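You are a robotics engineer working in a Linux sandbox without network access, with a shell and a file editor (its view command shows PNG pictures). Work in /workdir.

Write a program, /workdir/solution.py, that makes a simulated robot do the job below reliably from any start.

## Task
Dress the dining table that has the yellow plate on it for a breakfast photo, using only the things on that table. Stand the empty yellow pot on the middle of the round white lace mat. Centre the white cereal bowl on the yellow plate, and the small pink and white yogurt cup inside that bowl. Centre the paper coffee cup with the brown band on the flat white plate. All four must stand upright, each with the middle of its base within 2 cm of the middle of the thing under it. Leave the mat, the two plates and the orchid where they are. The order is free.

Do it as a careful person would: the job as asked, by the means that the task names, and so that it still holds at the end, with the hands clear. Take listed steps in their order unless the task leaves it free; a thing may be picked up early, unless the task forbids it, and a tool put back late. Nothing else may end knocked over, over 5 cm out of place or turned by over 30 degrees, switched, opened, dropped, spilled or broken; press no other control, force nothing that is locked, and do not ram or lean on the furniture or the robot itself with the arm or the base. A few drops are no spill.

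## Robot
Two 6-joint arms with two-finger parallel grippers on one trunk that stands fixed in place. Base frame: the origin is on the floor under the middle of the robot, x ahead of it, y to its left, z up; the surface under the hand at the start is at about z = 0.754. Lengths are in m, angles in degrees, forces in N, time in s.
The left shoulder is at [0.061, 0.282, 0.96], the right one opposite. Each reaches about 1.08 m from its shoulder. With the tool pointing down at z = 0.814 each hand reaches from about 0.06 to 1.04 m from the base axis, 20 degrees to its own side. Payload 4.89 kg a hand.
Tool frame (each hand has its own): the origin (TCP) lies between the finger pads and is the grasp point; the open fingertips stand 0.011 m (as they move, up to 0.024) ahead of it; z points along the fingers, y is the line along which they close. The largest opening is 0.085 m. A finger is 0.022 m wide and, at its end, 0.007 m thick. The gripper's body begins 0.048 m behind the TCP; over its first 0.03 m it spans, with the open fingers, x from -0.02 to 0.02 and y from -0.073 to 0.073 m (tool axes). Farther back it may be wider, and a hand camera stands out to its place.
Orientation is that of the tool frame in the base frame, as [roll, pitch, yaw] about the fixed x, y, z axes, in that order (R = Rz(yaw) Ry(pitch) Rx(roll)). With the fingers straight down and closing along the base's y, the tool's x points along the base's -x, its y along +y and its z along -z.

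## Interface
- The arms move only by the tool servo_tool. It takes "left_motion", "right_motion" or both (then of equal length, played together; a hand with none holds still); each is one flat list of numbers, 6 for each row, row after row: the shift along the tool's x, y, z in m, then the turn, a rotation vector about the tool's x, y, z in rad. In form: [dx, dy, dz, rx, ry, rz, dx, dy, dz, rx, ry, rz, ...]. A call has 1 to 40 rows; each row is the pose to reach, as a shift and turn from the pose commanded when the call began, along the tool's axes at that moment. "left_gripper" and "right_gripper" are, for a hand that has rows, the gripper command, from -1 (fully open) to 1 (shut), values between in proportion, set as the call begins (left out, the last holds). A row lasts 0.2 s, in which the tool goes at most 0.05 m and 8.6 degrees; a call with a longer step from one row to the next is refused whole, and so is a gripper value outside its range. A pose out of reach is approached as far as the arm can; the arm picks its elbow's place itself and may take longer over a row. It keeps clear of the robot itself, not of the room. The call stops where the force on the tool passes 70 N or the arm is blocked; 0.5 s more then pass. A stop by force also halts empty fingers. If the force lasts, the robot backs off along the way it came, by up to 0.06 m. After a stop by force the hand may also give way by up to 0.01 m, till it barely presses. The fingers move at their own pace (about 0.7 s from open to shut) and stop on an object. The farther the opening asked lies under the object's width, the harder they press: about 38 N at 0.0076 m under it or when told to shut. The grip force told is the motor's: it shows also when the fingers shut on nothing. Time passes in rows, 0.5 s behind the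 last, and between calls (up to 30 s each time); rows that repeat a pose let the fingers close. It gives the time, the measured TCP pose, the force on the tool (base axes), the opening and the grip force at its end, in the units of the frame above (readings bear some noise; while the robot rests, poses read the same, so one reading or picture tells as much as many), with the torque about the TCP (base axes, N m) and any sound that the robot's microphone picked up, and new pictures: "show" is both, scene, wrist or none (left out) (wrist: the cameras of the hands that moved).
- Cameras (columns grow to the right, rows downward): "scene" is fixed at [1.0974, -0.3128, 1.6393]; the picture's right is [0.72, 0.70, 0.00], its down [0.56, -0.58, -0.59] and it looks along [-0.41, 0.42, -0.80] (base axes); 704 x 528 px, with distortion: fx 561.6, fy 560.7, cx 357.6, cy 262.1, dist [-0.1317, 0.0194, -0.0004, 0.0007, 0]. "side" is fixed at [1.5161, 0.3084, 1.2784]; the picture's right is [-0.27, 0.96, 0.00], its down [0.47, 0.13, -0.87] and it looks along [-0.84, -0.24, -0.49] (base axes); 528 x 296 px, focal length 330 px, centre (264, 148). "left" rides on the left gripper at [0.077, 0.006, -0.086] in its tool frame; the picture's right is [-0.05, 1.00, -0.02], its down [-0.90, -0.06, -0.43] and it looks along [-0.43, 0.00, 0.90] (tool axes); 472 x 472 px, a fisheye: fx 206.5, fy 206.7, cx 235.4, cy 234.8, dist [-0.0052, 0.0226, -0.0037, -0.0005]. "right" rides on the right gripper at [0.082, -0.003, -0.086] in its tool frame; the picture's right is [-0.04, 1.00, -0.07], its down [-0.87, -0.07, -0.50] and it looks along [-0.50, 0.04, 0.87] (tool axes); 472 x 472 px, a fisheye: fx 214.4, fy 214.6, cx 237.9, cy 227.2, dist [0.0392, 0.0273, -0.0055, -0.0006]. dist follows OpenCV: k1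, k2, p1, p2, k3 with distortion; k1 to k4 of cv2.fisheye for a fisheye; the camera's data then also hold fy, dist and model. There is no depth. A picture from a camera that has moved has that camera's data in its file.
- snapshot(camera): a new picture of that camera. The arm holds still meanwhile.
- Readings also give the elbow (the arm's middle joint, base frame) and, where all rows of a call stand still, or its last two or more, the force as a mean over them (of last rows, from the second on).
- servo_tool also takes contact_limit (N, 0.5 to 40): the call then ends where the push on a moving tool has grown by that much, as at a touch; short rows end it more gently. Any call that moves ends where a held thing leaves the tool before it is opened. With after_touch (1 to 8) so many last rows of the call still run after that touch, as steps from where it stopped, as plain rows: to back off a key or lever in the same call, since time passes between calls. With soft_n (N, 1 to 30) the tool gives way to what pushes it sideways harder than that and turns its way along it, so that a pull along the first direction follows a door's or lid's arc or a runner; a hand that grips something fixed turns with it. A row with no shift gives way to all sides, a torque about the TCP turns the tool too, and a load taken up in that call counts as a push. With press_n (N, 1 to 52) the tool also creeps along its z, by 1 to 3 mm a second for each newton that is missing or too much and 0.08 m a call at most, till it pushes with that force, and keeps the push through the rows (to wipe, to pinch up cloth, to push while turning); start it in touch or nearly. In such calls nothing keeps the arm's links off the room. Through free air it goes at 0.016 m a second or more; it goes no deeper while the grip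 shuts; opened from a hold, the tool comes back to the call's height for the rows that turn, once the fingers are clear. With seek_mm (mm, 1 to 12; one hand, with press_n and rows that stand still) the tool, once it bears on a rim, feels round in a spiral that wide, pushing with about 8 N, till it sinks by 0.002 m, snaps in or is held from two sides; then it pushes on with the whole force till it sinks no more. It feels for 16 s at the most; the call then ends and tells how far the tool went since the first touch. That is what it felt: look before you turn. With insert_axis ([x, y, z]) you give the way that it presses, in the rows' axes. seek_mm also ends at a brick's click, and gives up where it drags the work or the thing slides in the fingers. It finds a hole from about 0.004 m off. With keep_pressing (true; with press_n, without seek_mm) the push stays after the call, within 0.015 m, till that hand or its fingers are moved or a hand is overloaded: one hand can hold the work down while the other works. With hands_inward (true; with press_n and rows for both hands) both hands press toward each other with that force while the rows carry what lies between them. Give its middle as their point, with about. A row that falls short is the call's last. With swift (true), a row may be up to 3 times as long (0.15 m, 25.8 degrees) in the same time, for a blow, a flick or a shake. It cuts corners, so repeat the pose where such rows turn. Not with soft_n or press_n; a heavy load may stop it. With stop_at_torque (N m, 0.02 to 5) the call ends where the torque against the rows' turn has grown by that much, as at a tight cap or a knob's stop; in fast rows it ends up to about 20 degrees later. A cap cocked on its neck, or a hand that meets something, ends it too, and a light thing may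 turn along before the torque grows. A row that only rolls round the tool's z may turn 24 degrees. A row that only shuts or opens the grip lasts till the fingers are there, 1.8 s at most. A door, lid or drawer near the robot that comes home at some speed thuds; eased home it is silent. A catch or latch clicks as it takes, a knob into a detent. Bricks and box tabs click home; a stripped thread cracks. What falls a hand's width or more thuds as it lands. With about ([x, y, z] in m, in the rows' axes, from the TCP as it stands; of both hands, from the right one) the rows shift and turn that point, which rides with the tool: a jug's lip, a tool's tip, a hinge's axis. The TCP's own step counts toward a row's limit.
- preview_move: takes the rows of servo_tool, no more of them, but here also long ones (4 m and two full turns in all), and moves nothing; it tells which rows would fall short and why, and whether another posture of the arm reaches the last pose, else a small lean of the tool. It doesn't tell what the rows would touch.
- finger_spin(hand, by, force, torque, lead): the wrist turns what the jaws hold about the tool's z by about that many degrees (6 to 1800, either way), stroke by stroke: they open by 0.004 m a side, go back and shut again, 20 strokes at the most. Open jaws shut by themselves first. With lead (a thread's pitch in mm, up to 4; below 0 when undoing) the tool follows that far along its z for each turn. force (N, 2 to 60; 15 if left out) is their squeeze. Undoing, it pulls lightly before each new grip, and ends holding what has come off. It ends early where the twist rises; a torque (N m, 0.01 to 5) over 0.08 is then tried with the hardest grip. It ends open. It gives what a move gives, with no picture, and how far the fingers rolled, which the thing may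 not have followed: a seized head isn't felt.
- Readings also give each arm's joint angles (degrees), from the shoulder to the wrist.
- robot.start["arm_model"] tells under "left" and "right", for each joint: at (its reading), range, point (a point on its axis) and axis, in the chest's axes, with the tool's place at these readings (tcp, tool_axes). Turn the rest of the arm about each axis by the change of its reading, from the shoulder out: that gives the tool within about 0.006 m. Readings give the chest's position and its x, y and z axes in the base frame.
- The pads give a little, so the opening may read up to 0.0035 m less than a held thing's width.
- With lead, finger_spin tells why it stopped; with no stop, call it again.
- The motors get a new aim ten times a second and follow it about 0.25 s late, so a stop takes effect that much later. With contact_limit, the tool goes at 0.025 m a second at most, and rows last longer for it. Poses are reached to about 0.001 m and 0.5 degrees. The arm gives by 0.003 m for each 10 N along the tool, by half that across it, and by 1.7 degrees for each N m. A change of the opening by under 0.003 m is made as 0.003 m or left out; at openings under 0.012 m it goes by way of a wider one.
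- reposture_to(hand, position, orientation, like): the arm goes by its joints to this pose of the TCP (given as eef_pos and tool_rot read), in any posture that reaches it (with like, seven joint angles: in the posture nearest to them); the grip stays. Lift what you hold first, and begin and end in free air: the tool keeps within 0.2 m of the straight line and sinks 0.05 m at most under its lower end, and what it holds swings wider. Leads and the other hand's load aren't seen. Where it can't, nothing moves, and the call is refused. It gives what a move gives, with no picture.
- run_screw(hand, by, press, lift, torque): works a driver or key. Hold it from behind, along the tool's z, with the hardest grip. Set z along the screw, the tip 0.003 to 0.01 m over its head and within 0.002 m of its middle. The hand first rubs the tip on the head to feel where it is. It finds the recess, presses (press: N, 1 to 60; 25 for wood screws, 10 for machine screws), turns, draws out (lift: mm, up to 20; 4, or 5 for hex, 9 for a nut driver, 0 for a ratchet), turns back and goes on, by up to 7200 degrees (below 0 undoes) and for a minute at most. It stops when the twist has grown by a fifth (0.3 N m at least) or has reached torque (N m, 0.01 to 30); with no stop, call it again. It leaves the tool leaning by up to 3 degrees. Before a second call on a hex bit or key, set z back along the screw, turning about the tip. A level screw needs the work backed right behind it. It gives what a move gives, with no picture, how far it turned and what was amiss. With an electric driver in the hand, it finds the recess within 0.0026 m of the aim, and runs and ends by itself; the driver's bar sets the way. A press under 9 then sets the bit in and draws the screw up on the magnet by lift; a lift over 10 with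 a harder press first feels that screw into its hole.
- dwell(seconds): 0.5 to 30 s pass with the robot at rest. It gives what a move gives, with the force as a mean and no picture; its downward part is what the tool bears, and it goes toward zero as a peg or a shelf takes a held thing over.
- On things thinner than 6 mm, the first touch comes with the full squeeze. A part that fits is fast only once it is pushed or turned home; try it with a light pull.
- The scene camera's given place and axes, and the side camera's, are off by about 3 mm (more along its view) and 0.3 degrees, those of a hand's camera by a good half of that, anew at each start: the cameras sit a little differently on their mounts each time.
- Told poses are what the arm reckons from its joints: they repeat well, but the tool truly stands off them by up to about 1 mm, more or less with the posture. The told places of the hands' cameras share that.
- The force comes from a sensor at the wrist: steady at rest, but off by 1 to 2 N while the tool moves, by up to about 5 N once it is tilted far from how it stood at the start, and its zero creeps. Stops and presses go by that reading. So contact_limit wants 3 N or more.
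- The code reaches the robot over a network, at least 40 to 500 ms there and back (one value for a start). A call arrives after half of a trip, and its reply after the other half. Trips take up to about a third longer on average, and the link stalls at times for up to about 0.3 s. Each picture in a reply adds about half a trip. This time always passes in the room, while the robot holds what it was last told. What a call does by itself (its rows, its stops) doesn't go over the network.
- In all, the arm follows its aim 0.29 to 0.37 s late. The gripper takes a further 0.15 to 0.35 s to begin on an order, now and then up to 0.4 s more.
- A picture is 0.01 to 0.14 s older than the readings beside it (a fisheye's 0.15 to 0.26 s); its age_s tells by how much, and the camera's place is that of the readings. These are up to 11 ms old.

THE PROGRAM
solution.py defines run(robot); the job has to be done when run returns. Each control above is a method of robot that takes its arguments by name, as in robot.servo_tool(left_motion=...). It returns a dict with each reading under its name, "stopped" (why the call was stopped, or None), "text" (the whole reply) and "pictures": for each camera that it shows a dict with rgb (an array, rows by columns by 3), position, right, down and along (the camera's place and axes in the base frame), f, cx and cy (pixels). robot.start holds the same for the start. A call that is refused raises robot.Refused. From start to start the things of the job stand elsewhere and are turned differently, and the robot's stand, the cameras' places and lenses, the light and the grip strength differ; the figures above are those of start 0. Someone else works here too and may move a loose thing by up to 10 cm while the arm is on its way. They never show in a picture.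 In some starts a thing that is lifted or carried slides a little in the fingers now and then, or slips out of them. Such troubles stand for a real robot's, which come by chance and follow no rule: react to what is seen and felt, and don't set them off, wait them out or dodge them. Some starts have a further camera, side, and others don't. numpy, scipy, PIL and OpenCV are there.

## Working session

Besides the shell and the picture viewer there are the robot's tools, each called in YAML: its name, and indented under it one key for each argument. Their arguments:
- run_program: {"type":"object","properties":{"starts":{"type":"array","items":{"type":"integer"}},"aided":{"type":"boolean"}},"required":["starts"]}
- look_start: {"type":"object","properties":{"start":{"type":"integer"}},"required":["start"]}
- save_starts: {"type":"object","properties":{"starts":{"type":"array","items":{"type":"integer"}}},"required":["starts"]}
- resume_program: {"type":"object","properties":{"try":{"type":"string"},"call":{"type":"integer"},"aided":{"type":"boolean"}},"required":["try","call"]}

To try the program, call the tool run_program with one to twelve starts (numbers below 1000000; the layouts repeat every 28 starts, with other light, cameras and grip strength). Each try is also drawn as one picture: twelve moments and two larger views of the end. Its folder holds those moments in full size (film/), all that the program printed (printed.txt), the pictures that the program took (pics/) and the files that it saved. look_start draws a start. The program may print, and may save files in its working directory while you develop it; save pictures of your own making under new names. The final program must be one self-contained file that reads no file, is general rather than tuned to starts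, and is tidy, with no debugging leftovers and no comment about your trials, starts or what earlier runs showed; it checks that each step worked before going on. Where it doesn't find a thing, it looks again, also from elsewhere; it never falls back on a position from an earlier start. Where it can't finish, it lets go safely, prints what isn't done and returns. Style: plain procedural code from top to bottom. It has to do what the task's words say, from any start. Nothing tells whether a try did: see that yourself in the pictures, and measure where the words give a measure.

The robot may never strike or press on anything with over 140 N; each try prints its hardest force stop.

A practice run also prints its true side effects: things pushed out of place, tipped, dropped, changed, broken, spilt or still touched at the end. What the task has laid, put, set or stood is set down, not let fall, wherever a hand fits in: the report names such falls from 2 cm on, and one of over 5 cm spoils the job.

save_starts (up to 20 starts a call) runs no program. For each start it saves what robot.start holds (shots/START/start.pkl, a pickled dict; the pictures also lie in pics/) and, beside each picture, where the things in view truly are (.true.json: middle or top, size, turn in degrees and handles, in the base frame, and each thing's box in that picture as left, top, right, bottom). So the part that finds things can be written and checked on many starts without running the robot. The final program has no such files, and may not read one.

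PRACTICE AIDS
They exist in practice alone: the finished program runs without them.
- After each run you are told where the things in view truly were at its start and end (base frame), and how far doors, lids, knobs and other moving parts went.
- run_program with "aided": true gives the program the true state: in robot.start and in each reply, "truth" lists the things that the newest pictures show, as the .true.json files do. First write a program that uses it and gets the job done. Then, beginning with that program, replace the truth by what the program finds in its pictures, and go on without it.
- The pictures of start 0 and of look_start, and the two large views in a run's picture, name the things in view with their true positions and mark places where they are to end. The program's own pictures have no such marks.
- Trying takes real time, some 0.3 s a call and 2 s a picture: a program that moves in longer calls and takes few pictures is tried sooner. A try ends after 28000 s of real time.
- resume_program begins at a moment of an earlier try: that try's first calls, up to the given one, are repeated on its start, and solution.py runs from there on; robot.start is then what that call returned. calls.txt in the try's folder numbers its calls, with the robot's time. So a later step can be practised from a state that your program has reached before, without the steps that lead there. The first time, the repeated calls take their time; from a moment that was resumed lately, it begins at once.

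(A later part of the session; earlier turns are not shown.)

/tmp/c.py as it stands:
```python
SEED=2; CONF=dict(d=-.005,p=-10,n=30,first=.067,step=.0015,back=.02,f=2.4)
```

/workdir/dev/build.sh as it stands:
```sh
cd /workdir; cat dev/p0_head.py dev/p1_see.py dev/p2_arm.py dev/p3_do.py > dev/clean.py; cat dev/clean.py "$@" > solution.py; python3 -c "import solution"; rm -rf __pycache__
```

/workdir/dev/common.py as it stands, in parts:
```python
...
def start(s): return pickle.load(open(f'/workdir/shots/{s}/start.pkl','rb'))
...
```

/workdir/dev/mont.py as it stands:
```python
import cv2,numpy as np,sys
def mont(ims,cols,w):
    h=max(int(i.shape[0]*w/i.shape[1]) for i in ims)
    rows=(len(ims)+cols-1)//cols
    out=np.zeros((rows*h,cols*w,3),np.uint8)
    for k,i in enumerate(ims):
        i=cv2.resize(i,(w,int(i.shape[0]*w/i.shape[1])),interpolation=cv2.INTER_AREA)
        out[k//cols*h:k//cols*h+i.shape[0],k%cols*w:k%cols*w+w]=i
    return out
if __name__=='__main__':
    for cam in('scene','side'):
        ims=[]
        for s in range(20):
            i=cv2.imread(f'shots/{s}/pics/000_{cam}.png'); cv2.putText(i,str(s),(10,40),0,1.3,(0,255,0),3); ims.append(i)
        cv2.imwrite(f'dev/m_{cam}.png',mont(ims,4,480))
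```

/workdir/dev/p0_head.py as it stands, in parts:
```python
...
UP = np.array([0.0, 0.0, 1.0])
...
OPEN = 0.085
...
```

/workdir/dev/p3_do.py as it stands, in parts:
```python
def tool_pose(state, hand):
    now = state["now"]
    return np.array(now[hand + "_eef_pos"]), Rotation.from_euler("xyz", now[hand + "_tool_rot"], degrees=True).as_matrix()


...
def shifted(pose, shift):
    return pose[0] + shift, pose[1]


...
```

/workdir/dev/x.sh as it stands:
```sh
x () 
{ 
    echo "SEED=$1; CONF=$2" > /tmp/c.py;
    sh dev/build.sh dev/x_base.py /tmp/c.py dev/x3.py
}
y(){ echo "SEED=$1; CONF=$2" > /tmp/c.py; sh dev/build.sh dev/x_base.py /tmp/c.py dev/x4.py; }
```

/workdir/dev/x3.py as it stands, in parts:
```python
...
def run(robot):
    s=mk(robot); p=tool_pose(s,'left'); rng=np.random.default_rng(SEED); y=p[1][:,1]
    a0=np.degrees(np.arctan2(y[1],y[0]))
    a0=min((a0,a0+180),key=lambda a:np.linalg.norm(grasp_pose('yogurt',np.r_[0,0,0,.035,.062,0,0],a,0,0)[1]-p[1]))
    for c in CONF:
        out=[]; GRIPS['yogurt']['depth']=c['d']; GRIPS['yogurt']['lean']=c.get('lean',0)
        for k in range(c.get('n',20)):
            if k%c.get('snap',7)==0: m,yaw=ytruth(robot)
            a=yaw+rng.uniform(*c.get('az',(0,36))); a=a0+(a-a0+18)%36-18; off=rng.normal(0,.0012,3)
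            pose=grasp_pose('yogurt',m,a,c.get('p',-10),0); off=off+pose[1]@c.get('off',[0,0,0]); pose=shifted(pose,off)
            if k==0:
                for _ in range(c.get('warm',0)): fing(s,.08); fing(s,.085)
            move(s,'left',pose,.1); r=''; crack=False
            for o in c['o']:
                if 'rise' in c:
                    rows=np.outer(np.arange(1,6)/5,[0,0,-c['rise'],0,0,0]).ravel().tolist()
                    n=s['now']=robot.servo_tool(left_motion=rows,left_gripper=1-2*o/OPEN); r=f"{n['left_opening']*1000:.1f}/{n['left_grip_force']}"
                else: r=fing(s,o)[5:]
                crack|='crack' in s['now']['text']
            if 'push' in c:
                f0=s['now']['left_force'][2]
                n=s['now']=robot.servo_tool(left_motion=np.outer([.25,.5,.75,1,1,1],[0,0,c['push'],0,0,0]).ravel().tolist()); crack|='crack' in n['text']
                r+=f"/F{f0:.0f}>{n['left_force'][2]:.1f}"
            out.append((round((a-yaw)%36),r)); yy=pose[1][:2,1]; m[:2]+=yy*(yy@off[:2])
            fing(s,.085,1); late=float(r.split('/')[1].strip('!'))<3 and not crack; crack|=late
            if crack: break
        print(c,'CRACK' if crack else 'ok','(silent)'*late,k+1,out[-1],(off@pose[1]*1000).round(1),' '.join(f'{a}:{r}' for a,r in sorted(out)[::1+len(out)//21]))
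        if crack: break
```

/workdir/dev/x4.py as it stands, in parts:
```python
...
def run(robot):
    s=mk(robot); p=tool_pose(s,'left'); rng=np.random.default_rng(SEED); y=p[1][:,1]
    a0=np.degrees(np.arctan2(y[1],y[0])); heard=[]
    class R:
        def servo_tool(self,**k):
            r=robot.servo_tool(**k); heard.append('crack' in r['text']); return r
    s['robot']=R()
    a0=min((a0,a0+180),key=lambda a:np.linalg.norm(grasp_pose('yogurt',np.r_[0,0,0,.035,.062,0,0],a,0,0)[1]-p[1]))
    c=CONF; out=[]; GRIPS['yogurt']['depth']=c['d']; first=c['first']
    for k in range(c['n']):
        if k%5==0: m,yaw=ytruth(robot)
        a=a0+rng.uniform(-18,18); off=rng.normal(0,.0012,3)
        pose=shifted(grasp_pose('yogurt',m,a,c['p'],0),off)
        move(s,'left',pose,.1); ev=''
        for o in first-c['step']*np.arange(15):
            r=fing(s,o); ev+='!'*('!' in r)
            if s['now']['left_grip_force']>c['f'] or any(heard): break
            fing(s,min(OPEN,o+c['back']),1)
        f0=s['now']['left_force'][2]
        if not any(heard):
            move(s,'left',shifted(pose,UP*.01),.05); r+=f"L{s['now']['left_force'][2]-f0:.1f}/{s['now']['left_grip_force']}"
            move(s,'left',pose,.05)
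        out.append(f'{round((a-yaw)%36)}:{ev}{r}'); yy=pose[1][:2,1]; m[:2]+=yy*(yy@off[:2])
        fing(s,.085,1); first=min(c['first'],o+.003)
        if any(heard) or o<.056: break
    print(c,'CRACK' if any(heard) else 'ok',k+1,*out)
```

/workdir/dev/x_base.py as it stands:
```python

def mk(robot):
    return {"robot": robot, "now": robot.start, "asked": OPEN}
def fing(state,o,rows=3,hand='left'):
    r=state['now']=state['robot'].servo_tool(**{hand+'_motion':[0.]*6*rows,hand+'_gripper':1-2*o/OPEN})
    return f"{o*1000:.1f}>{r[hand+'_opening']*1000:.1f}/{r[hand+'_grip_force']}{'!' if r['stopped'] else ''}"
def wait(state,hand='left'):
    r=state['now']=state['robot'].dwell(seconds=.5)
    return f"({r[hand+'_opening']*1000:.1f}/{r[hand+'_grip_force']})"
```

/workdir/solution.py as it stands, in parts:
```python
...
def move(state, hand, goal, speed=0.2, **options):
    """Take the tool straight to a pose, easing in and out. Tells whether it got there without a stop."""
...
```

View /workdir/runs/032_start103/film.png

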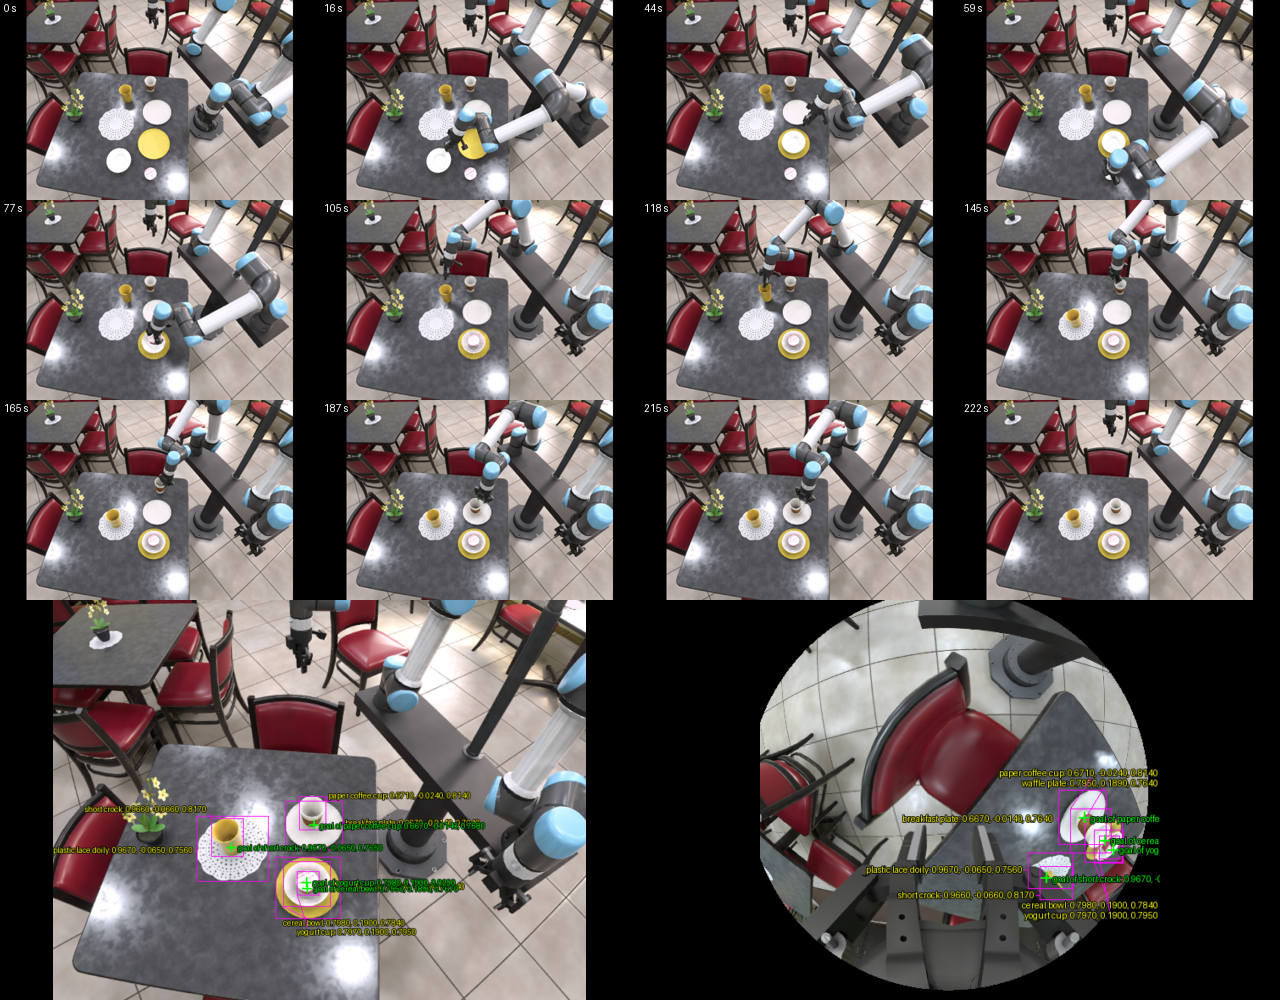

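```bash
cd /workdir && sed -n 44,54p runs/032_start102/calls.txt | tr '\n' ';'; sed -n 43,48p runs/032_start108/calls.txt | tr '\n' ';'; grep -n " 160.0 \| 176.3 " runs/032_start103/calls.txt; cat > dev/x2.py <<'E'
def run(robot):
    s=mk(robot)
    for o in (.0674,.066,.0646,.063,.061):
        print(fing(s,o),*[wait(s) for k in range(10)],'crack' in s['now']['text']); fing(s,OPEN)
E
sh dev/build.sh dev/x_base.py dev/x2.py
```

```text
44 62.7 s snapshot;45 63.0 s snapshot;46 65.1 s servo_tool;47 67.2 s servo_tool;48 69.2 s servo_tool;49 71.0 s servo_tool;50 72.9 s servo_tool;51 75.3 s servo_tool;52 75.5 s snapshot;53 75.8 s snapshot;54 76.1 s snapshot;43 78.6 s servo_tool;44 78.9 s snapshot;45 79.4 s snapshot;46 79.9 s snapshot;47 82.5 s servo_tool;48 84.5 s servo_tool;122:122 160.0 s servo_tool
137:137 176.3 s servo_tool
```

resume_program:
  try: "032_start102"
  call: 45

```text
start 102: the program ran to its end; ended at 142 s after 60 calls; force stops 0; side effects: the hand isn't clear of left yogurt; picture: runs/033_start102/film.png
truly, at the start (base frame, m): short crock middle [0.774, -0.212, 0.805], turned -175.0 degrees; plastic lace doily middle [0.929, -0.053, 0.75], turned -175.0 degrees; cereal bowl middle [1.005, 0.211, 0.775], turned -175.0 degrees; waffle plate middle [0.761, 0.204, 0.758], turned -175.0 degrees; yogurt cup middle [0.871, 0.371, 0.781], turned -175.0 degrees; paper coffee cup middle [0.572, -0.21, 0.804], turned -175.0 degrees; breakfast plate middle [0.629, 0.004, 0.758], turned -175.0 degrees
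truly, at the end (base frame, m): short crock middle [0.774, -0.212, 0.805], turned -175.0 degrees; plastic lace doily middle [0.929, -0.053, 0.75], turned -175.0 degrees; cereal bowl middle [0.761, 0.204, 0.779], turned -171.0 degrees; waffle plate middle [0.761, 0.204, 0.758], turned -175.0 degrees; yogurt cup middle [0.871, 0.372, 0.781], turned -175.0 degrees; paper coffee cup middle [0.572, -0.21, 0.804], turned -175.0 degrees; breakfast plate middle [0.629, 0.004, 0.758], turned -175.0 degrees
67.4>67.5/0.7 (67.5/0.6) (67.5/0.9) (67.5/0.7) (67.5/1.1) (67.5/1.0) (67.5/1.1) (67.5/1.1) (67.5/1.0) (67.5/0.8) (67.5/0.5) False
66.0>67.2/1.8 (67.2/2.2) (67.2/2.1) (67.2/1.6) (67.2/2.0) (67.2/2.2) (67.2/1.7) (67.2/1.7) (67.2/1.7) (67.2/1.3) (67.2/2.1) False
64.6>66.9/3.7 (66.9/4.2) (66.9/3.6) (66.9/3.4) (66.9/3.5) (66.9/3.6) (66.9/3.9) (66.9/3.8) (66.9/4.1) (66.9/3.8) (66.9/3.7) False
63.0>66.4/6.6 (66.4/6.8) (66.4/6.6) (66.4/6.5) (66.4/6.6) (66.4/7.1) (66.4/6.6) (66.4/6.2) (66.4/6.6) (66.4/6.6) (66.4/6.7) False
61.0>65.5/11.2 (65.5/10.9) (65.5/10.7) (65.5/10.8) (65.5/11.1) (65.5/11.5) (65.5/11.0) (65.5/10.4) (65.5/11.4) (65.5/10.6) (65.5/10.5) False
```

resume_program:
  try: "032_start108"
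  call: 45

```text
start 108: the program ran to its end; ended at 166 s after 60 calls; force stops 0; side effects: left yogurt broken; the hand isn't clear of left yogurt; picture: runs/034_start108/film.png
truly, at the start (base frame, m): short crock middle [0.777, -0.21, 0.807], turned -176.0 degrees; plastic lace doily middle [0.934, -0.052, 0.749], turned -176.0 degrees; cereal bowl middle [1.014, 0.21, 0.773], turned -176.0 degrees; waffle plate middle [0.77, 0.207, 0.756], turned -176.0 degrees; yogurt cup middle [0.883, 0.372, 0.779], turned -176.0 degrees; paper coffee cup middle [0.575, -0.205, 0.802], turned -176.0 degrees; breakfast plate middle [0.635, 0.008, 0.756], turned -176.0 degrees
truly, at the end (base frame, m): short crock middle [0.777, -0.21, 0.807], turned -176.0 degrees; plastic lace doily middle [0.934, -0.052, 0.749], turned -176.0 degrees; cereal bowl middle [0.772, 0.206, 0.777], turned -171.0 degrees; waffle plate middle [0.77, 0.207, 0.756], turned -176.0 degrees; yogurt cup middle [0.883, 0.372, 0.779], turned -176.0 degrees; paper coffee cup middle [0.575, -0.205, 0.802], turned -176.0 degrees; breakfast plate middle [0.635, 0.008, 0.756], turned -176.0 degrees
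67.4>67.6/0.1 (67.6/0.7) (67.6/0.2) (67.6/0.4) (67.6/1.1) (67.6/0.0) (67.6/0.0) (67.6/0.6) (67.6/0.2) (67.6/0.3) (67.6/0.2) False
66.0>66.9/2.7 (66.9/2.5) (66.9/2.5) (66.9/2.3) (66.9/2.4) (66.9/2.3) (66.9/2.5) (66.9/2.7) (66.9/2.3) (66.9/3.1) (66.9/2.4) False
64.6>65.0/0.0! (65.0/0.0) (65.0/0.0) (65.0/0.1) (65.0/0.1) (65.0/0.0) (65.0/0.1) (65.0/0.1) (65.0/0.0) (65.0/0.1) (65.0/0.1) False
63.0>63.1/0.3 (63.1/0.1) (63.1/0.0) (63.1/0.3) (63.1/0.1) (63.1/0.0) (63.1/0.1) (63.1/0.1) (63.1/0.3) (63.1/0.1) (63.1/0.1) False
61.0>61.2/0.0 (61.2/0.0) (61.2/0.1) (61.2/0.1) (61.2/0.4) (61.2/0.0) (61.2/0.5) (61.2/0.0) (61.2/0.1) (61.2/0.4) (61.2/0.0) False
```

```bash
cd /workdir && cat > dev/x2.py <<'E'
def run(robot):
    t=robot.start['clock']
    def go(o,rows):
        nonlocal t
        r=robot.servo_tool(left_motion=[0.]*6*rows,left_gripper=1-2*o/OPEN)
        print(o,rows,round(r['clock']-t,2),r['left_opening'],r['left_grip_force'],(r['stopped'] or '')[:20],r.get('heard')); t=r['clock']
    go(.063,20); go(.085,1); go(.085,1); go(.075,1); go(.085,1); go(.059,20); go(.085,1); go(.059,20); go(.085,1); go(.059,20)
E
sh dev/build.sh dev/x_base.py dev/x2.py
```

```text
(no output)
```

resume_program:
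  try: "008_start7"
  call: 45

```text
start 7: the program ran to its end; ended at 88 s after 10 calls; force stops 0; side effects: left yogurt broken; left yogurt is still touched; picture: runs/035_start7/film.png
truly, at the start (base frame, m): short crock middle [0.79, -0.284, 0.814], turned -180.0 degrees; plastic lace doily middle [0.958, -0.139, 0.76], turned -180.0 degrees; cereal bowl middle [1.057, 0.116, 0.784], turned -180.0 degrees; waffle plate middle [0.813, 0.131, 0.767], turned -180.0 degrees; yogurt cup middle [0.938, 0.288, 0.79], turned -180.0 degrees; paper coffee cup middle [0.588, -0.265, 0.814], turned -180.0 degrees; breakfast plate middle [0.664, -0.057, 0.767], turned -180.0 degrees
truly, at the end (base frame, m): short crock middle [0.79, -0.284, 0.814], turned -180.0 degrees; plastic lace doily middle [0.958, -0.139, 0.76], turned -180.0 degrees; cereal bowl middle [0.815, 0.131, 0.788], turned 173.0 degrees; waffle plate middle [0.813, 0.131, 0.767], turned -180.0 degrees; yogurt cup middle [0.939, 0.29, 0.791], turned -180.0 degrees; paper coffee cup middle [0.588, -0.265, 0.814], turned -180.0 degrees; breakfast plate middle [0.664, -0.057, 0.767], turned -180.0 degrees; dining chair middle [1.187, 0.375, 0.425], turned -41.0 degrees
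0.063 20 2.2 0.0636 0.1 stopped in row 6 (le crack
0.085 1 1.4 0.0852 0.0  None
0.085 1 1.0 0.0852 0.0  None
0.075 1 1.4 0.0752 0.6  None
0.085 1 1.4 0.0852 0.0  None
0.059 20 5.7 0.0612 16.2  None
0.085 1 1.4 0.0852 0.1  None
0.059 20 5.6 0.0616 12.6  None
0.085 1 1.7 0.0852 0.1  None
0.059 20 5.4 0.0612 12.3  None
```

```bash
cd /workdir && python3 - <<'E'
s=open('dev/x3.py').read()
a=s.index("                if 'rise' in c:"); b=s.index("                else: r=fing")
s=s[:a]+"""                if 'rows' in c:
                    rows=np.array(c['rows'],float).ravel().tolist()
                    n=s['now']=robot.servo_tool(left_motion=rows,left_gripper=1-2*o/OPEN); r=f"{n['left_opening']*1000:.1f}/{n['left_grip_force']}"
                    crack|='crack' in n['text']
                    if n['stopped']: print(k,n['stopped'][:18],r)
                    move(s,'left',pose,.05)
"""+s[b:]
open('dev/x3.py','w').write(s)
E
. dev/x.sh; x 1 "[dict(d=-.004,o=[.063],p=-10,n=25,rows=np.outer([0,0,0,1,2,3,4,5,6,7,8,9,10],[0,0,-.001,0,0,0]))]"; sed -i "s/print(c,'CRACK'/print({k:v for k,v in c.items() if k!='rows'},'CRACK'/" solution.py dev/x3.py
```

```text
(no output)
```

resume_program:
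  try: "008_start7"
  call: 45
  aided: true

```text
start 7: the program ran to its end; ended at 69 s after 5 calls; force stops 0; side effects: left yogurt broken; the hand isn't clear of left yogurt; picture: runs/036_start7/film.png
truly, at the start (base frame, m): short crock middle [0.79, -0.284, 0.814], turned -180.0 degrees; plastic lace doily middle [0.958, -0.139, 0.76], turned -180.0 degrees; cereal bowl middle [1.057, 0.116, 0.784], turned -180.0 degrees; waffle plate middle [0.813, 0.131, 0.767], turned -180.0 degrees; yogurt cup middle [0.938, 0.288, 0.79], turned -180.0 degrees; paper coffee cup middle [0.588, -0.265, 0.814], turned -180.0 degrees; breakfast plate middle [0.664, -0.057, 0.767], turned -180.0 degrees
truly, at the end (base frame, m): short crock middle [0.79, -0.284, 0.814], turned -180.0 degrees; plastic lace doily middle [0.958, -0.139, 0.76], turned -180.0 degrees; cereal bowl middle [0.815, 0.131, 0.788], turned 173.0 degrees; waffle plate middle [0.813, 0.131, 0.767], turned -180.0 degrees; yogurt cup middle [0.938, 0.288, 0.79], turned -180.0 degrees; paper coffee cup middle [0.588, -0.265, 0.814], turned -180.0 degrees; breakfast plate middle [0.664, -0.057, 0.767], turned -180.0 degrees
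0 stopped in row 7 ( 63.2/0.0
{'d': -0.004, 'o': [0.063], 'p': -10, 'n': 25} CRACK  1 (18, '63.2/0.0') [-0.7  0.4  1.7] 18:63.2/0.0
```

```bash
cd /workdir && . dev/x.sh; x 1 "[dict(d=-.001,o=[.063],p=-10,n=25,rows=np.outer([2,4,6,8,9,10,11,12,12,12],[0,0,-.001,0,0,0]))]"; sed -i "s/                    move(s,'left',pose,.05)/                    move(s,'left',shifted(pose,UP*.003),.05)/" solution.py
```

```text
(no output)
```

resume_program:
  try: "008_start7"
  call: 45
  aided: true

```text
start 7: the program ran to its end; ended at 77 s after 9 calls; force stops 0; side effects: left yogurt broken; the hand isn't clear of left yogurt; picture: runs/037_start7/film.png
truly, at the start (base frame, m): short crock middle [0.79, -0.284, 0.814], turned -180.0 degrees; plastic lace doily middle [0.958, -0.139, 0.76], turned -180.0 degrees; cereal bowl middle [1.057, 0.116, 0.784], turned -180.0 degrees; waffle plate middle [0.813, 0.131, 0.767], turned -180.0 degrees; yogurt cup middle [0.938, 0.288, 0.79], turned -180.0 degrees; paper coffee cup middle [0.588, -0.265, 0.814], turned -180.0 degrees; breakfast plate middle [0.664, -0.057, 0.767], turned -180.0 degrees
truly, at the end (base frame, m): short crock middle [0.79, -0.284, 0.814], turned -180.0 degrees; plastic lace doily middle [0.958, -0.139, 0.76], turned -180.0 degrees; cereal bowl middle [0.815, 0.131, 0.788], turned 173.0 degrees; waffle plate middle [0.813, 0.131, 0.767], turned -180.0 degrees; yogurt cup middle [0.938, 0.288, 0.79], turned 178.0 degrees; paper coffee cup middle [0.588, -0.265, 0.814], turned -180.0 degrees; breakfast plate middle [0.664, -0.057, 0.767], turned -180.0 degrees
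1 stopped in row 8 ( 63.2/0.0
{'d': -0.001, 'o': [0.063], 'p': -10, 'n': 25} CRACK  2 (11, '63.2/0.0') [-0.7 -0.6 -0.6] 11:63.2/0.0 18:64.4/12.7
```

```bash
cd /workdir && . dev/x.sh; y 3 "dict(d=.019,p=0,n=25,first=.067,step=.0015,back=.02,f=3)"
```

```text
(no output)
```

resume_program:
  try: "032_start108"
  call: 45
  aided: true

```text
start 108: the program ran to its end; ended at 86 s after 4 calls; force stops 0; side effects: left yogurt broken; the hand isn't clear of left yogurt; picture: runs/038_start108/film.png
truly, at the start (base frame, m): short crock middle [0.777, -0.21, 0.807], turned -176.0 degrees; plastic lace doily middle [0.934, -0.052, 0.749], turned -176.0 degrees; cereal bowl middle [1.014, 0.21, 0.773], turned -176.0 degrees; waffle plate middle [0.77, 0.207, 0.756], turned -176.0 degrees; yogurt cup middle [0.883, 0.372, 0.779], turned -176.0 degrees; paper coffee cup middle [0.575, -0.205, 0.802], turned -176.0 degrees; breakfast plate middle [0.635, 0.008, 0.756], turned -176.0 degrees
truly, at the end (base frame, m): short crock middle [0.777, -0.21, 0.807], turned -176.0 degrees; plastic lace doily middle [0.934, -0.052, 0.749], turned -176.0 degrees; cereal bowl middle [0.772, 0.206, 0.777], turned -171.0 degrees; waffle plate middle [0.77, 0.207, 0.756], turned -176.0 degrees; yogurt cup middle [0.883, 0.372, 0.779], turned -176.0 degrees; paper coffee cup middle [0.575, -0.205, 0.802], turned -176.0 degrees; breakfast plate middle [0.635, 0.008, 0.756], turned -176.0 degrees; dining chair middle [1.125, 0.477, 0.413], turned -37.0 degrees
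{'d': 0.019, 'p': 0, 'n': 25, 'first': 0.067, 'step': 0.0015, 'back': 0.02, 'f': 3} CRACK 1 35:!67.0>66.9/0.1!
```

resume_program:
  try: "008_start7"
  call: 45
  aided: true

```text
start 7: the program ran to its end; ended at 82 s after 13 calls; force stops 0; side effects: left yogurt broken; the hand isn't clear of left yogurt; picture: runs/039_start7/film.png
truly, at the start (base frame, m): short crock middle [0.79, -0.284, 0.814], turned -180.0 degrees; plastic lace doily middle [0.958, -0.139, 0.76], turned -180.0 degrees; cereal bowl middle [1.057, 0.116, 0.784], turned -180.0 degrees; waffle plate middle [0.813, 0.131, 0.767], turned -180.0 degrees; yogurt cup middle [0.938, 0.288, 0.79], turned -180.0 degrees; paper coffee cup middle [0.588, -0.265, 0.814], turned -180.0 degrees; breakfast plate middle [0.664, -0.057, 0.767], turned -180.0 degrees
truly, at the end (base frame, m): short crock middle [0.79, -0.284, 0.814], turned -180.0 degrees; plastic lace doily middle [0.958, -0.139, 0.76], turned -180.0 degrees; cereal bowl middle [0.815, 0.131, 0.788], turned 173.0 degrees; waffle plate middle [0.813, 0.131, 0.767], turned -180.0 degrees; yogurt cup middle [0.937, 0.285, 0.79], turned -179.0 degrees; paper coffee cup middle [0.588, -0.265, 0.814], turned -180.0 degrees; breakfast plate middle [0.664, -0.057, 0.767], turned -180.0 degrees; dining chair middle [1.187, 0.375, 0.425], turned -41.0 degrees
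{'d': 0.019, 'p': 0, 'n': 25, 'first': 0.067, 'step': 0.0015, 'back': 0.02, 'f': 3} CRACK 2 24:65.5>66.8/5.9L-2.4/5.6 24:!65.5>66.0/0.1!
```

```bash
cd /workdir && grep -B8 -m1 "fingers left 0.0 " runs/032_start108/trace.txt | grep move | cut -c1-80; sed -n 8,17p runs/032_start108/calls.txt | tr '\n' ';'; cat > dev/x2.py <<'E'
def run(robot):
    s=mk(robot); print(fing(s,0)); w=s['now']['left_opening']
    for d in (-.0005,.0005,.001,.0015,.002,.0025):
        fing(s,.02,1); print(fing(s,w-d,1),*[wait(s) for k in range(4)])
E
sh dev/build.sh dev/x_base.py dev/x2.py
```

```text
  move left True t 20.0 [0.929 0.161 0.839] err [0. 1. 0.] F [0.1, -0.2, 1.9] op
  move left True t 26.7 [0.957 0.177 0.788] err [ 0. -0. -0.] F [0.5, -1.5, 1.7]
8 20.3 s snapshot;9 20.7 s snapshot;10 21.2 s snapshot;11 26.7 s servo_tool;12 27.0 s snapshot;13 27.5 s snapshot;14 28.0 s snapshot;15 30.7 s servo_tool;16 32.6 s servo_tool;17 32.9 s snapshot;
```

resume_program:
  try: "032_start108"
  call: 14

```text
start 108: the program ran to its end; ended at 83 s after 37 calls; force stops 0; side effects: counter bowl is still touched; picture: runs/040_start108/film.png
truly, at the start (base frame, m): short crock middle [0.777, -0.21, 0.807], turned -176.0 degrees; plastic lace doily middle [0.934, -0.052, 0.749], turned -176.0 degrees; cereal bowl middle [1.014, 0.21, 0.773], turned -176.0 degrees; waffle plate middle [0.77, 0.207, 0.756], turned -176.0 degrees; yogurt cup middle [0.883, 0.372, 0.779], turned -176.0 degrees; paper coffee cup middle [0.575, -0.205, 0.802], turned -176.0 degrees; breakfast plate middle [0.635, 0.008, 0.756], turned -176.0 degrees
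truly, at the end (base frame, m): short crock middle [0.777, -0.21, 0.807], turned -176.0 degrees; plastic lace doily middle [0.934, -0.052, 0.749], turned -176.0 degrees; cereal bowl middle [1.009, 0.212, 0.774], turned -168.0 degrees; waffle plate middle [0.77, 0.207, 0.756], turned -176.0 degrees; yogurt cup middle [0.883, 0.372, 0.779], turned -176.0 degrees; paper coffee cup middle [0.575, -0.205, 0.802], turned -176.0 degrees; breakfast plate middle [0.635, 0.008, 0.756], turned -176.0 degrees; artificial orchid middle [1.137, -0.216, 0.896], turned -176.0 degrees
0.0>3.4/88.9
3.9>3.0/88.6 (3.0/88.4) (3.0/88.6) (3.0/88.3) (3.0/88.5)
2.9>3.0/31.1 (3.0/31.6) (3.0/31.6) (3.0/32.2) (3.0/31.8)
2.4>3.0/88.1 (3.0/88.8) (3.0/87.8) (3.0/88.5) (3.0/88.1)
1.9>2.7/88.1 (2.7/87.8) (2.7/87.9) (2.7/88.1) (2.7/87.7)
1.4>2.7/88.1 (2.7/87.5) (2.7/88.1) (2.7/87.9) (2.7/87.8)
0.9>2.7/88.3 (2.7/87.7) (2.7/88.0) (2.7/86.9) (2.7/87.9)
```

resume_program:
  try: "032_start102"
  call: 14

```text
start 102: the program ran to its end; ended at 80 s after 37 calls; force stops 0; side effects: counter bowl is still touched; picture: runs/041_start102/film.png
truly, at the start (base frame, m): short crock middle [0.774, -0.212, 0.805], turned -175.0 degrees; plastic lace doily middle [0.929, -0.053, 0.75], turned -175.0 degrees; cereal bowl middle [1.005, 0.211, 0.775], turned -175.0 degrees; waffle plate middle [0.761, 0.204, 0.758], turned -175.0 degrees; yogurt cup middle [0.871, 0.371, 0.781], turned -175.0 degrees; paper coffee cup middle [0.572, -0.21, 0.804], turned -175.0 degrees; breakfast plate middle [0.629, 0.004, 0.758], turned -175.0 degrees
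truly, at the end (base frame, m): short crock middle [0.774, -0.212, 0.805], turned -175.0 degrees; plastic lace doily middle [0.929, -0.053, 0.75], turned -175.0 degrees; cereal bowl middle [1.001, 0.213, 0.775], turned -167.0 degrees; waffle plate middle [0.761, 0.204, 0.758], turned -175.0 degrees; yogurt cup middle [0.871, 0.371, 0.781], turned -175.0 degrees; paper coffee cup middle [0.572, -0.21, 0.804], turned -175.0 degrees; breakfast plate middle [0.629, 0.004, 0.758], turned -175.0 degrees; artificial orchid middle [1.133, -0.214, 0.898], turned -175.0 degrees
0.0>3.1/22.0
3.6>3.9/0.7 (3.9/0.1) (3.9/0.1) (3.9/0.8) (3.9/0.5)
2.6>3.1/6.0 (3.1/5.6) (3.1/6.2) (3.1/5.7) (3.1/5.5)
2.1>3.1/6.3 (3.1/6.2) (3.1/6.1) (3.1/6.4) (3.1/6.7)
1.6>2.8/21.5 (2.8/22.2) (2.8/22.1) (2.8/21.8) (2.8/21.5)
1.1>2.8/21.3 (2.8/21.9) (2.8/22.1) (2.8/21.9) (2.8/21.9)
0.6>2.8/22.0 (2.8/21.3) (2.8/21.8) (2.8/21.9) (2.8/22.0)
```

```bash
cd /workdir && python3 - <<'E'
s=open('dev/x4.py').read()
a=s.index("            move(s,'left',shifted(pose,UP*.01),.05)"); b=s.index("        out.append(")
s=s[:a]+"""            move(s,'left',shifted(pose,UP*.008),.05); move(s,'left',shifted(pose,[-.03,.03,.008]),.15); move(s,'left',shifted(pose,UP*.008),.15)
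            r+=f"L{s['now']['left_force'][2]-f0:.1f}/{s['now']['left_grip_force']}"
            move(s,'left',shifted(pose,-UP*.004),.03); r+=f"P{s['now']['left_force'][2]-f0:.1f}"
"""+s[b:]
s=s.replace("        f0=s['now']['left_force'][2]\n","").replace("move(s,'left',pose,.1); ev=''","move(s,'left',pose,.1); ev=''; f0=s['now']['left_force'][2]")
s=s.replace("if any(heard) or o<.056: break","if any(heard) or o<.0645: break").replace("first=min(c['first'],o+.003)","pass").replace("k%5==0","k%3==0")
open('dev/x4.py','w').write(s)
E
. dev/x.sh; y 4 "dict(d=-.002,p=0,n=24,first=.0692,step=.0005,back=.005,f=1.4)"
```

```text
(no output)
```

resume_program:
  try: "032_start108"
  call: 45
  aided: true

```text
start 108: the program ran to its end; ended at 730 s after 362 calls; force stops 0; side effects: the hand isn't clear of left yogurt; picture: runs/042_start108/film.png
truly, at the start (base frame, m): short crock middle [0.777, -0.21, 0.807], turned -176.0 degrees; plastic lace doily middle [0.934, -0.052, 0.749], turned -176.0 degrees; cereal bowl middle [1.014, 0.21, 0.773], turned -176.0 degrees; waffle plate middle [0.77, 0.207, 0.756], turned -176.0 degrees; yogurt cup middle [0.883, 0.372, 0.779], turned -176.0 degrees; paper coffee cup middle [0.575, -0.205, 0.802], turned -176.0 degrees; breakfast plate middle [0.635, 0.008, 0.756], turned -176.0 degrees
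truly, at the end (base frame, m): short crock middle [0.777, -0.21, 0.807], turned -176.0 degrees; plastic lace doily middle [0.934, -0.052, 0.749], turned -176.0 degrees; cereal bowl middle [0.772, 0.206, 0.777], turned -171.0 degrees; waffle plate middle [0.77, 0.207, 0.756], turned -176.0 degrees; yogurt cup middle [0.888, 0.368, 0.779], turned 174.0 degrees; paper coffee cup middle [0.575, -0.205, 0.802], turned -176.0 degrees; breakfast plate middle [0.635, 0.008, 0.756], turned -176.0 degrees
{'d': -0.002, 'p': 0, 'n': 24, 'first': 0.0692, 'step': 0.0005, 'back': 0.005, 'f': 1.4} ok 24 30:68.2>68.8/1.7L-1.5/1.6P1.1 18:65.2>66.1/2.1L-1.6/2.1P2.7 27:67.7>68.0/2.4L-1.2/2.4P3.0 10:66.7>67.6/2.0L-1.4/1.9P2.1 30:68.2>68.8/2.1L-1.5/2.2P2.1 20:66.2>66.9/1.6L-1.4/1.7P1.2 13:66.2>67.3/3.2L-1.9/2.0P0.1 8:67.2>68.0/2.9L-1.8/2.2P1.2 29:68.2>68.8/2.4L-2.2/1.6P1.4 16:65.7>66.1/2.4L-0.7/1.5P1.2 5:67.7>68.0/2.9L-1.0/2.4P2.6 6:67.2>68.0/3.6L0.2/2.3P0.6 33:68.2>68.8/2.0L-1.3/2.0P2.3 36:68.2>68.8/2.9L-0.8/1.9P2.8 5:68.2>68.8/1.9L-1.5/1.2P2.2 18:65.2>65.7/2.7L-0.4/1.3P2.7 3:68.7>68.8/2.7L-1.1/2.3P2.4 35:68.2>68.8/2.4L-1.7/2.4P2.1 10:67.7>68.0/3.0L-0.6/1.6P4.4 10:67.2>67.6/1.8L-1.7/1.6P1.7 19:66.2>66.9/1.8L-1.8/1.4P0.9 9:67.2>68.0/2.6L-1.1/1.8P2.8 24:67.2>68.0/1.7L-1.5/2.2P2.2 25:67.7>67.6/2.2L-1.7/0.8P0.7
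```

resume_program:
  try: "008_start7"
  call: 45
  aided: true

```text
start 7: the program ran to its end; ended at 504 s after 268 calls; force stops 0; side effects: the hand isn't clear of left yogurt; picture: runs/043_start7/film.png
truly, at the start (base frame, m): short crock middle [0.79, -0.284, 0.814], turned -180.0 degrees; plastic lace doily middle [0.958, -0.139, 0.76], turned -180.0 degrees; cereal bowl middle [1.057, 0.116, 0.784], turned -180.0 degrees; waffle plate middle [0.813, 0.131, 0.767], turned -180.0 degrees; yogurt cup middle [0.938, 0.288, 0.79], turned -180.0 degrees; paper coffee cup middle [0.588, -0.265, 0.814], turned -180.0 degrees; breakfast plate middle [0.664, -0.057, 0.767], turned -180.0 degrees
truly, at the end (base frame, m): short crock middle [0.79, -0.284, 0.814], turned -180.0 degrees; plastic lace doily middle [0.958, -0.139, 0.76], turned -180.0 degrees; cereal bowl middle [0.815, 0.131, 0.788], turned 173.0 degrees; waffle plate middle [0.813, 0.131, 0.767], turned -180.0 degrees; yogurt cup middle [0.942, 0.284, 0.79], turned -177.0 degrees; paper coffee cup middle [0.588, -0.265, 0.814], turned -180.0 degrees; breakfast plate middle [0.664, -0.057, 0.767], turned -180.0 degrees
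{'d': -0.002, 'p': 0, 'n': 24, 'first': 0.0692, 'step': 0.0005, 'back': 0.005, 'f': 1.4} ok 15 19:65.2>66.0/2.4L-0.3/2.5P5.3 7:68.2>68.8/2.3L-0.9/1.8P0.8 16:66.2>66.8/2.1L-0.3/1.6P3.8 1:68.7>69.2/2.9L-0.9/2.5P5.0 20:65.2>66.0/2.3L-1.5/2.4P0.7 10:67.7>68.0/2.6L-0.4/2.6P5.1 2:68.2>69.2/3.0L-1.1/2.4P0.0 33:68.7>69.2/2.9L-0.9/2.6P4.8 18:65.2>65.6/2.6L-0.9/2.6P3.0 2:68.7>69.2/3.3L-1.3/3.0P4.9 27:67.7>68.0/2.2L-1.3/3.1P2.1 28:!65.2>66.0/2.6L-1.3/2.2P5.1 10:65.2>66.0/3.1L-0.7/2.6P0.6 13:64.7>65.2/3.9L-1.0/3.2P5.1 18:63.7>64.0/2.0L-0.9/1.7P1.6
```

```bash
cd /workdir && cat > dev/x2.py <<'E'
def snap(robot):
    robot.snapshot(camera='right'); r=robot.snapshot(camera='scene'); t=[t for t in r['truth'] if 'paper' in t['name']][0]
    return f"{t['centre']} {t['yaw']} {t['tilt']}"
def run(robot):
    s=mk(robot); print(snap(robot))
    for o in (.013,.022,.035,.05): print(fing(s,o,3,'right'),s['now']['right_force'],snap(robot))
    p=tool_pose(s,'right')
    for d in (.01,.02,.03): move(s,'right',shifted(p,-d*p[1][:,2]),.05); print(d,s['now']['right_force'],snap(robot))
E
sh dev/build.sh dev/x_base.py dev/x2.py
```

```text
(no output)
```

resume_program:
  try: "032_start103"
  call: 137
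  aided: true

```text
start 103: the program ran to its end; ended at 192 s after 23 calls; force stops 0; side effects: none; picture: runs/044_start103/film.png
truly, at the start (base frame, m): short crock middle [0.816, -0.227, 0.816], turned -174.0 degrees; plastic lace doily middle [0.967, -0.065, 0.756], turned -174.0 degrees; cereal bowl middle [1.039, 0.2, 0.781], turned -174.0 degrees; waffle plate middle [0.795, 0.189, 0.764], turned -174.0 degrees; yogurt cup middle [0.902, 0.358, 0.787], turned -174.0 degrees; paper coffee cup middle [0.613, -0.229, 0.81], turned -174.0 degrees; breakfast plate middle [0.667, -0.014, 0.764], turned -174.0 degrees
truly, at the end (base frame, m): short crock middle [0.966, -0.066, 0.817], turned -173.0 degrees; plastic lace doily middle [0.967, -0.065, 0.756], turned -174.0 degrees; cereal bowl middle [0.798, 0.19, 0.784], turned -180.0 degrees; waffle plate middle [0.795, 0.189, 0.764], turned -174.0 degrees; yogurt cup middle [0.797, 0.19, 0.795], turned -175.0 degrees; paper coffee cup middle [0.669, -0.017, 0.814], turned -150.0 degrees; breakfast plate middle [0.667, -0.014, 0.764], turned -174.0 degrees
[0.667, -0.014, 0.814] -150.0 1
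13.0>12.9/0.2 [-1.2, 0.1, -0.1] [0.669, -0.017, 0.814] -150.0 0
22.0>22.1/0.0 [-1.1, 0.4, -0.3] [0.669, -0.017, 0.814] -150.0 0
35.0>34.7/0.0 [-0.6, 0.4, 0.4] [0.669, -0.017, 0.814] -150.0 0
50.0>49.9/0.2 [-0.8, 0.1, 0.2] [0.669, -0.017, 0.814] -150.0 0
0.01 [-0.4, -0.3, -1.0] [0.669, -0.017, 0.814] -150.0 0
0.02 [-0.7, -0.2, -0.3] [0.669, -0.017, 0.814] -150.0 0
0.03 [-0.9, -0.2, -0.3] [0.669, -0.017, 0.814] -150.0 0
```

```bash
cd /workdir && python3 - <<'E'
import sys; sys.path.insert(0,'dev')
from mont import *; import glob
fs=sorted(glob.glob(sorted(glob.glob('runs/*'))[-1]+'/pics/*right.png')); print(len(fs))
cv2.imwrite('dev/v.png',mont([cv2.imread(f)[130:370,120:400] for f in fs[-8:]],4,280))
E
```

```text
8
```

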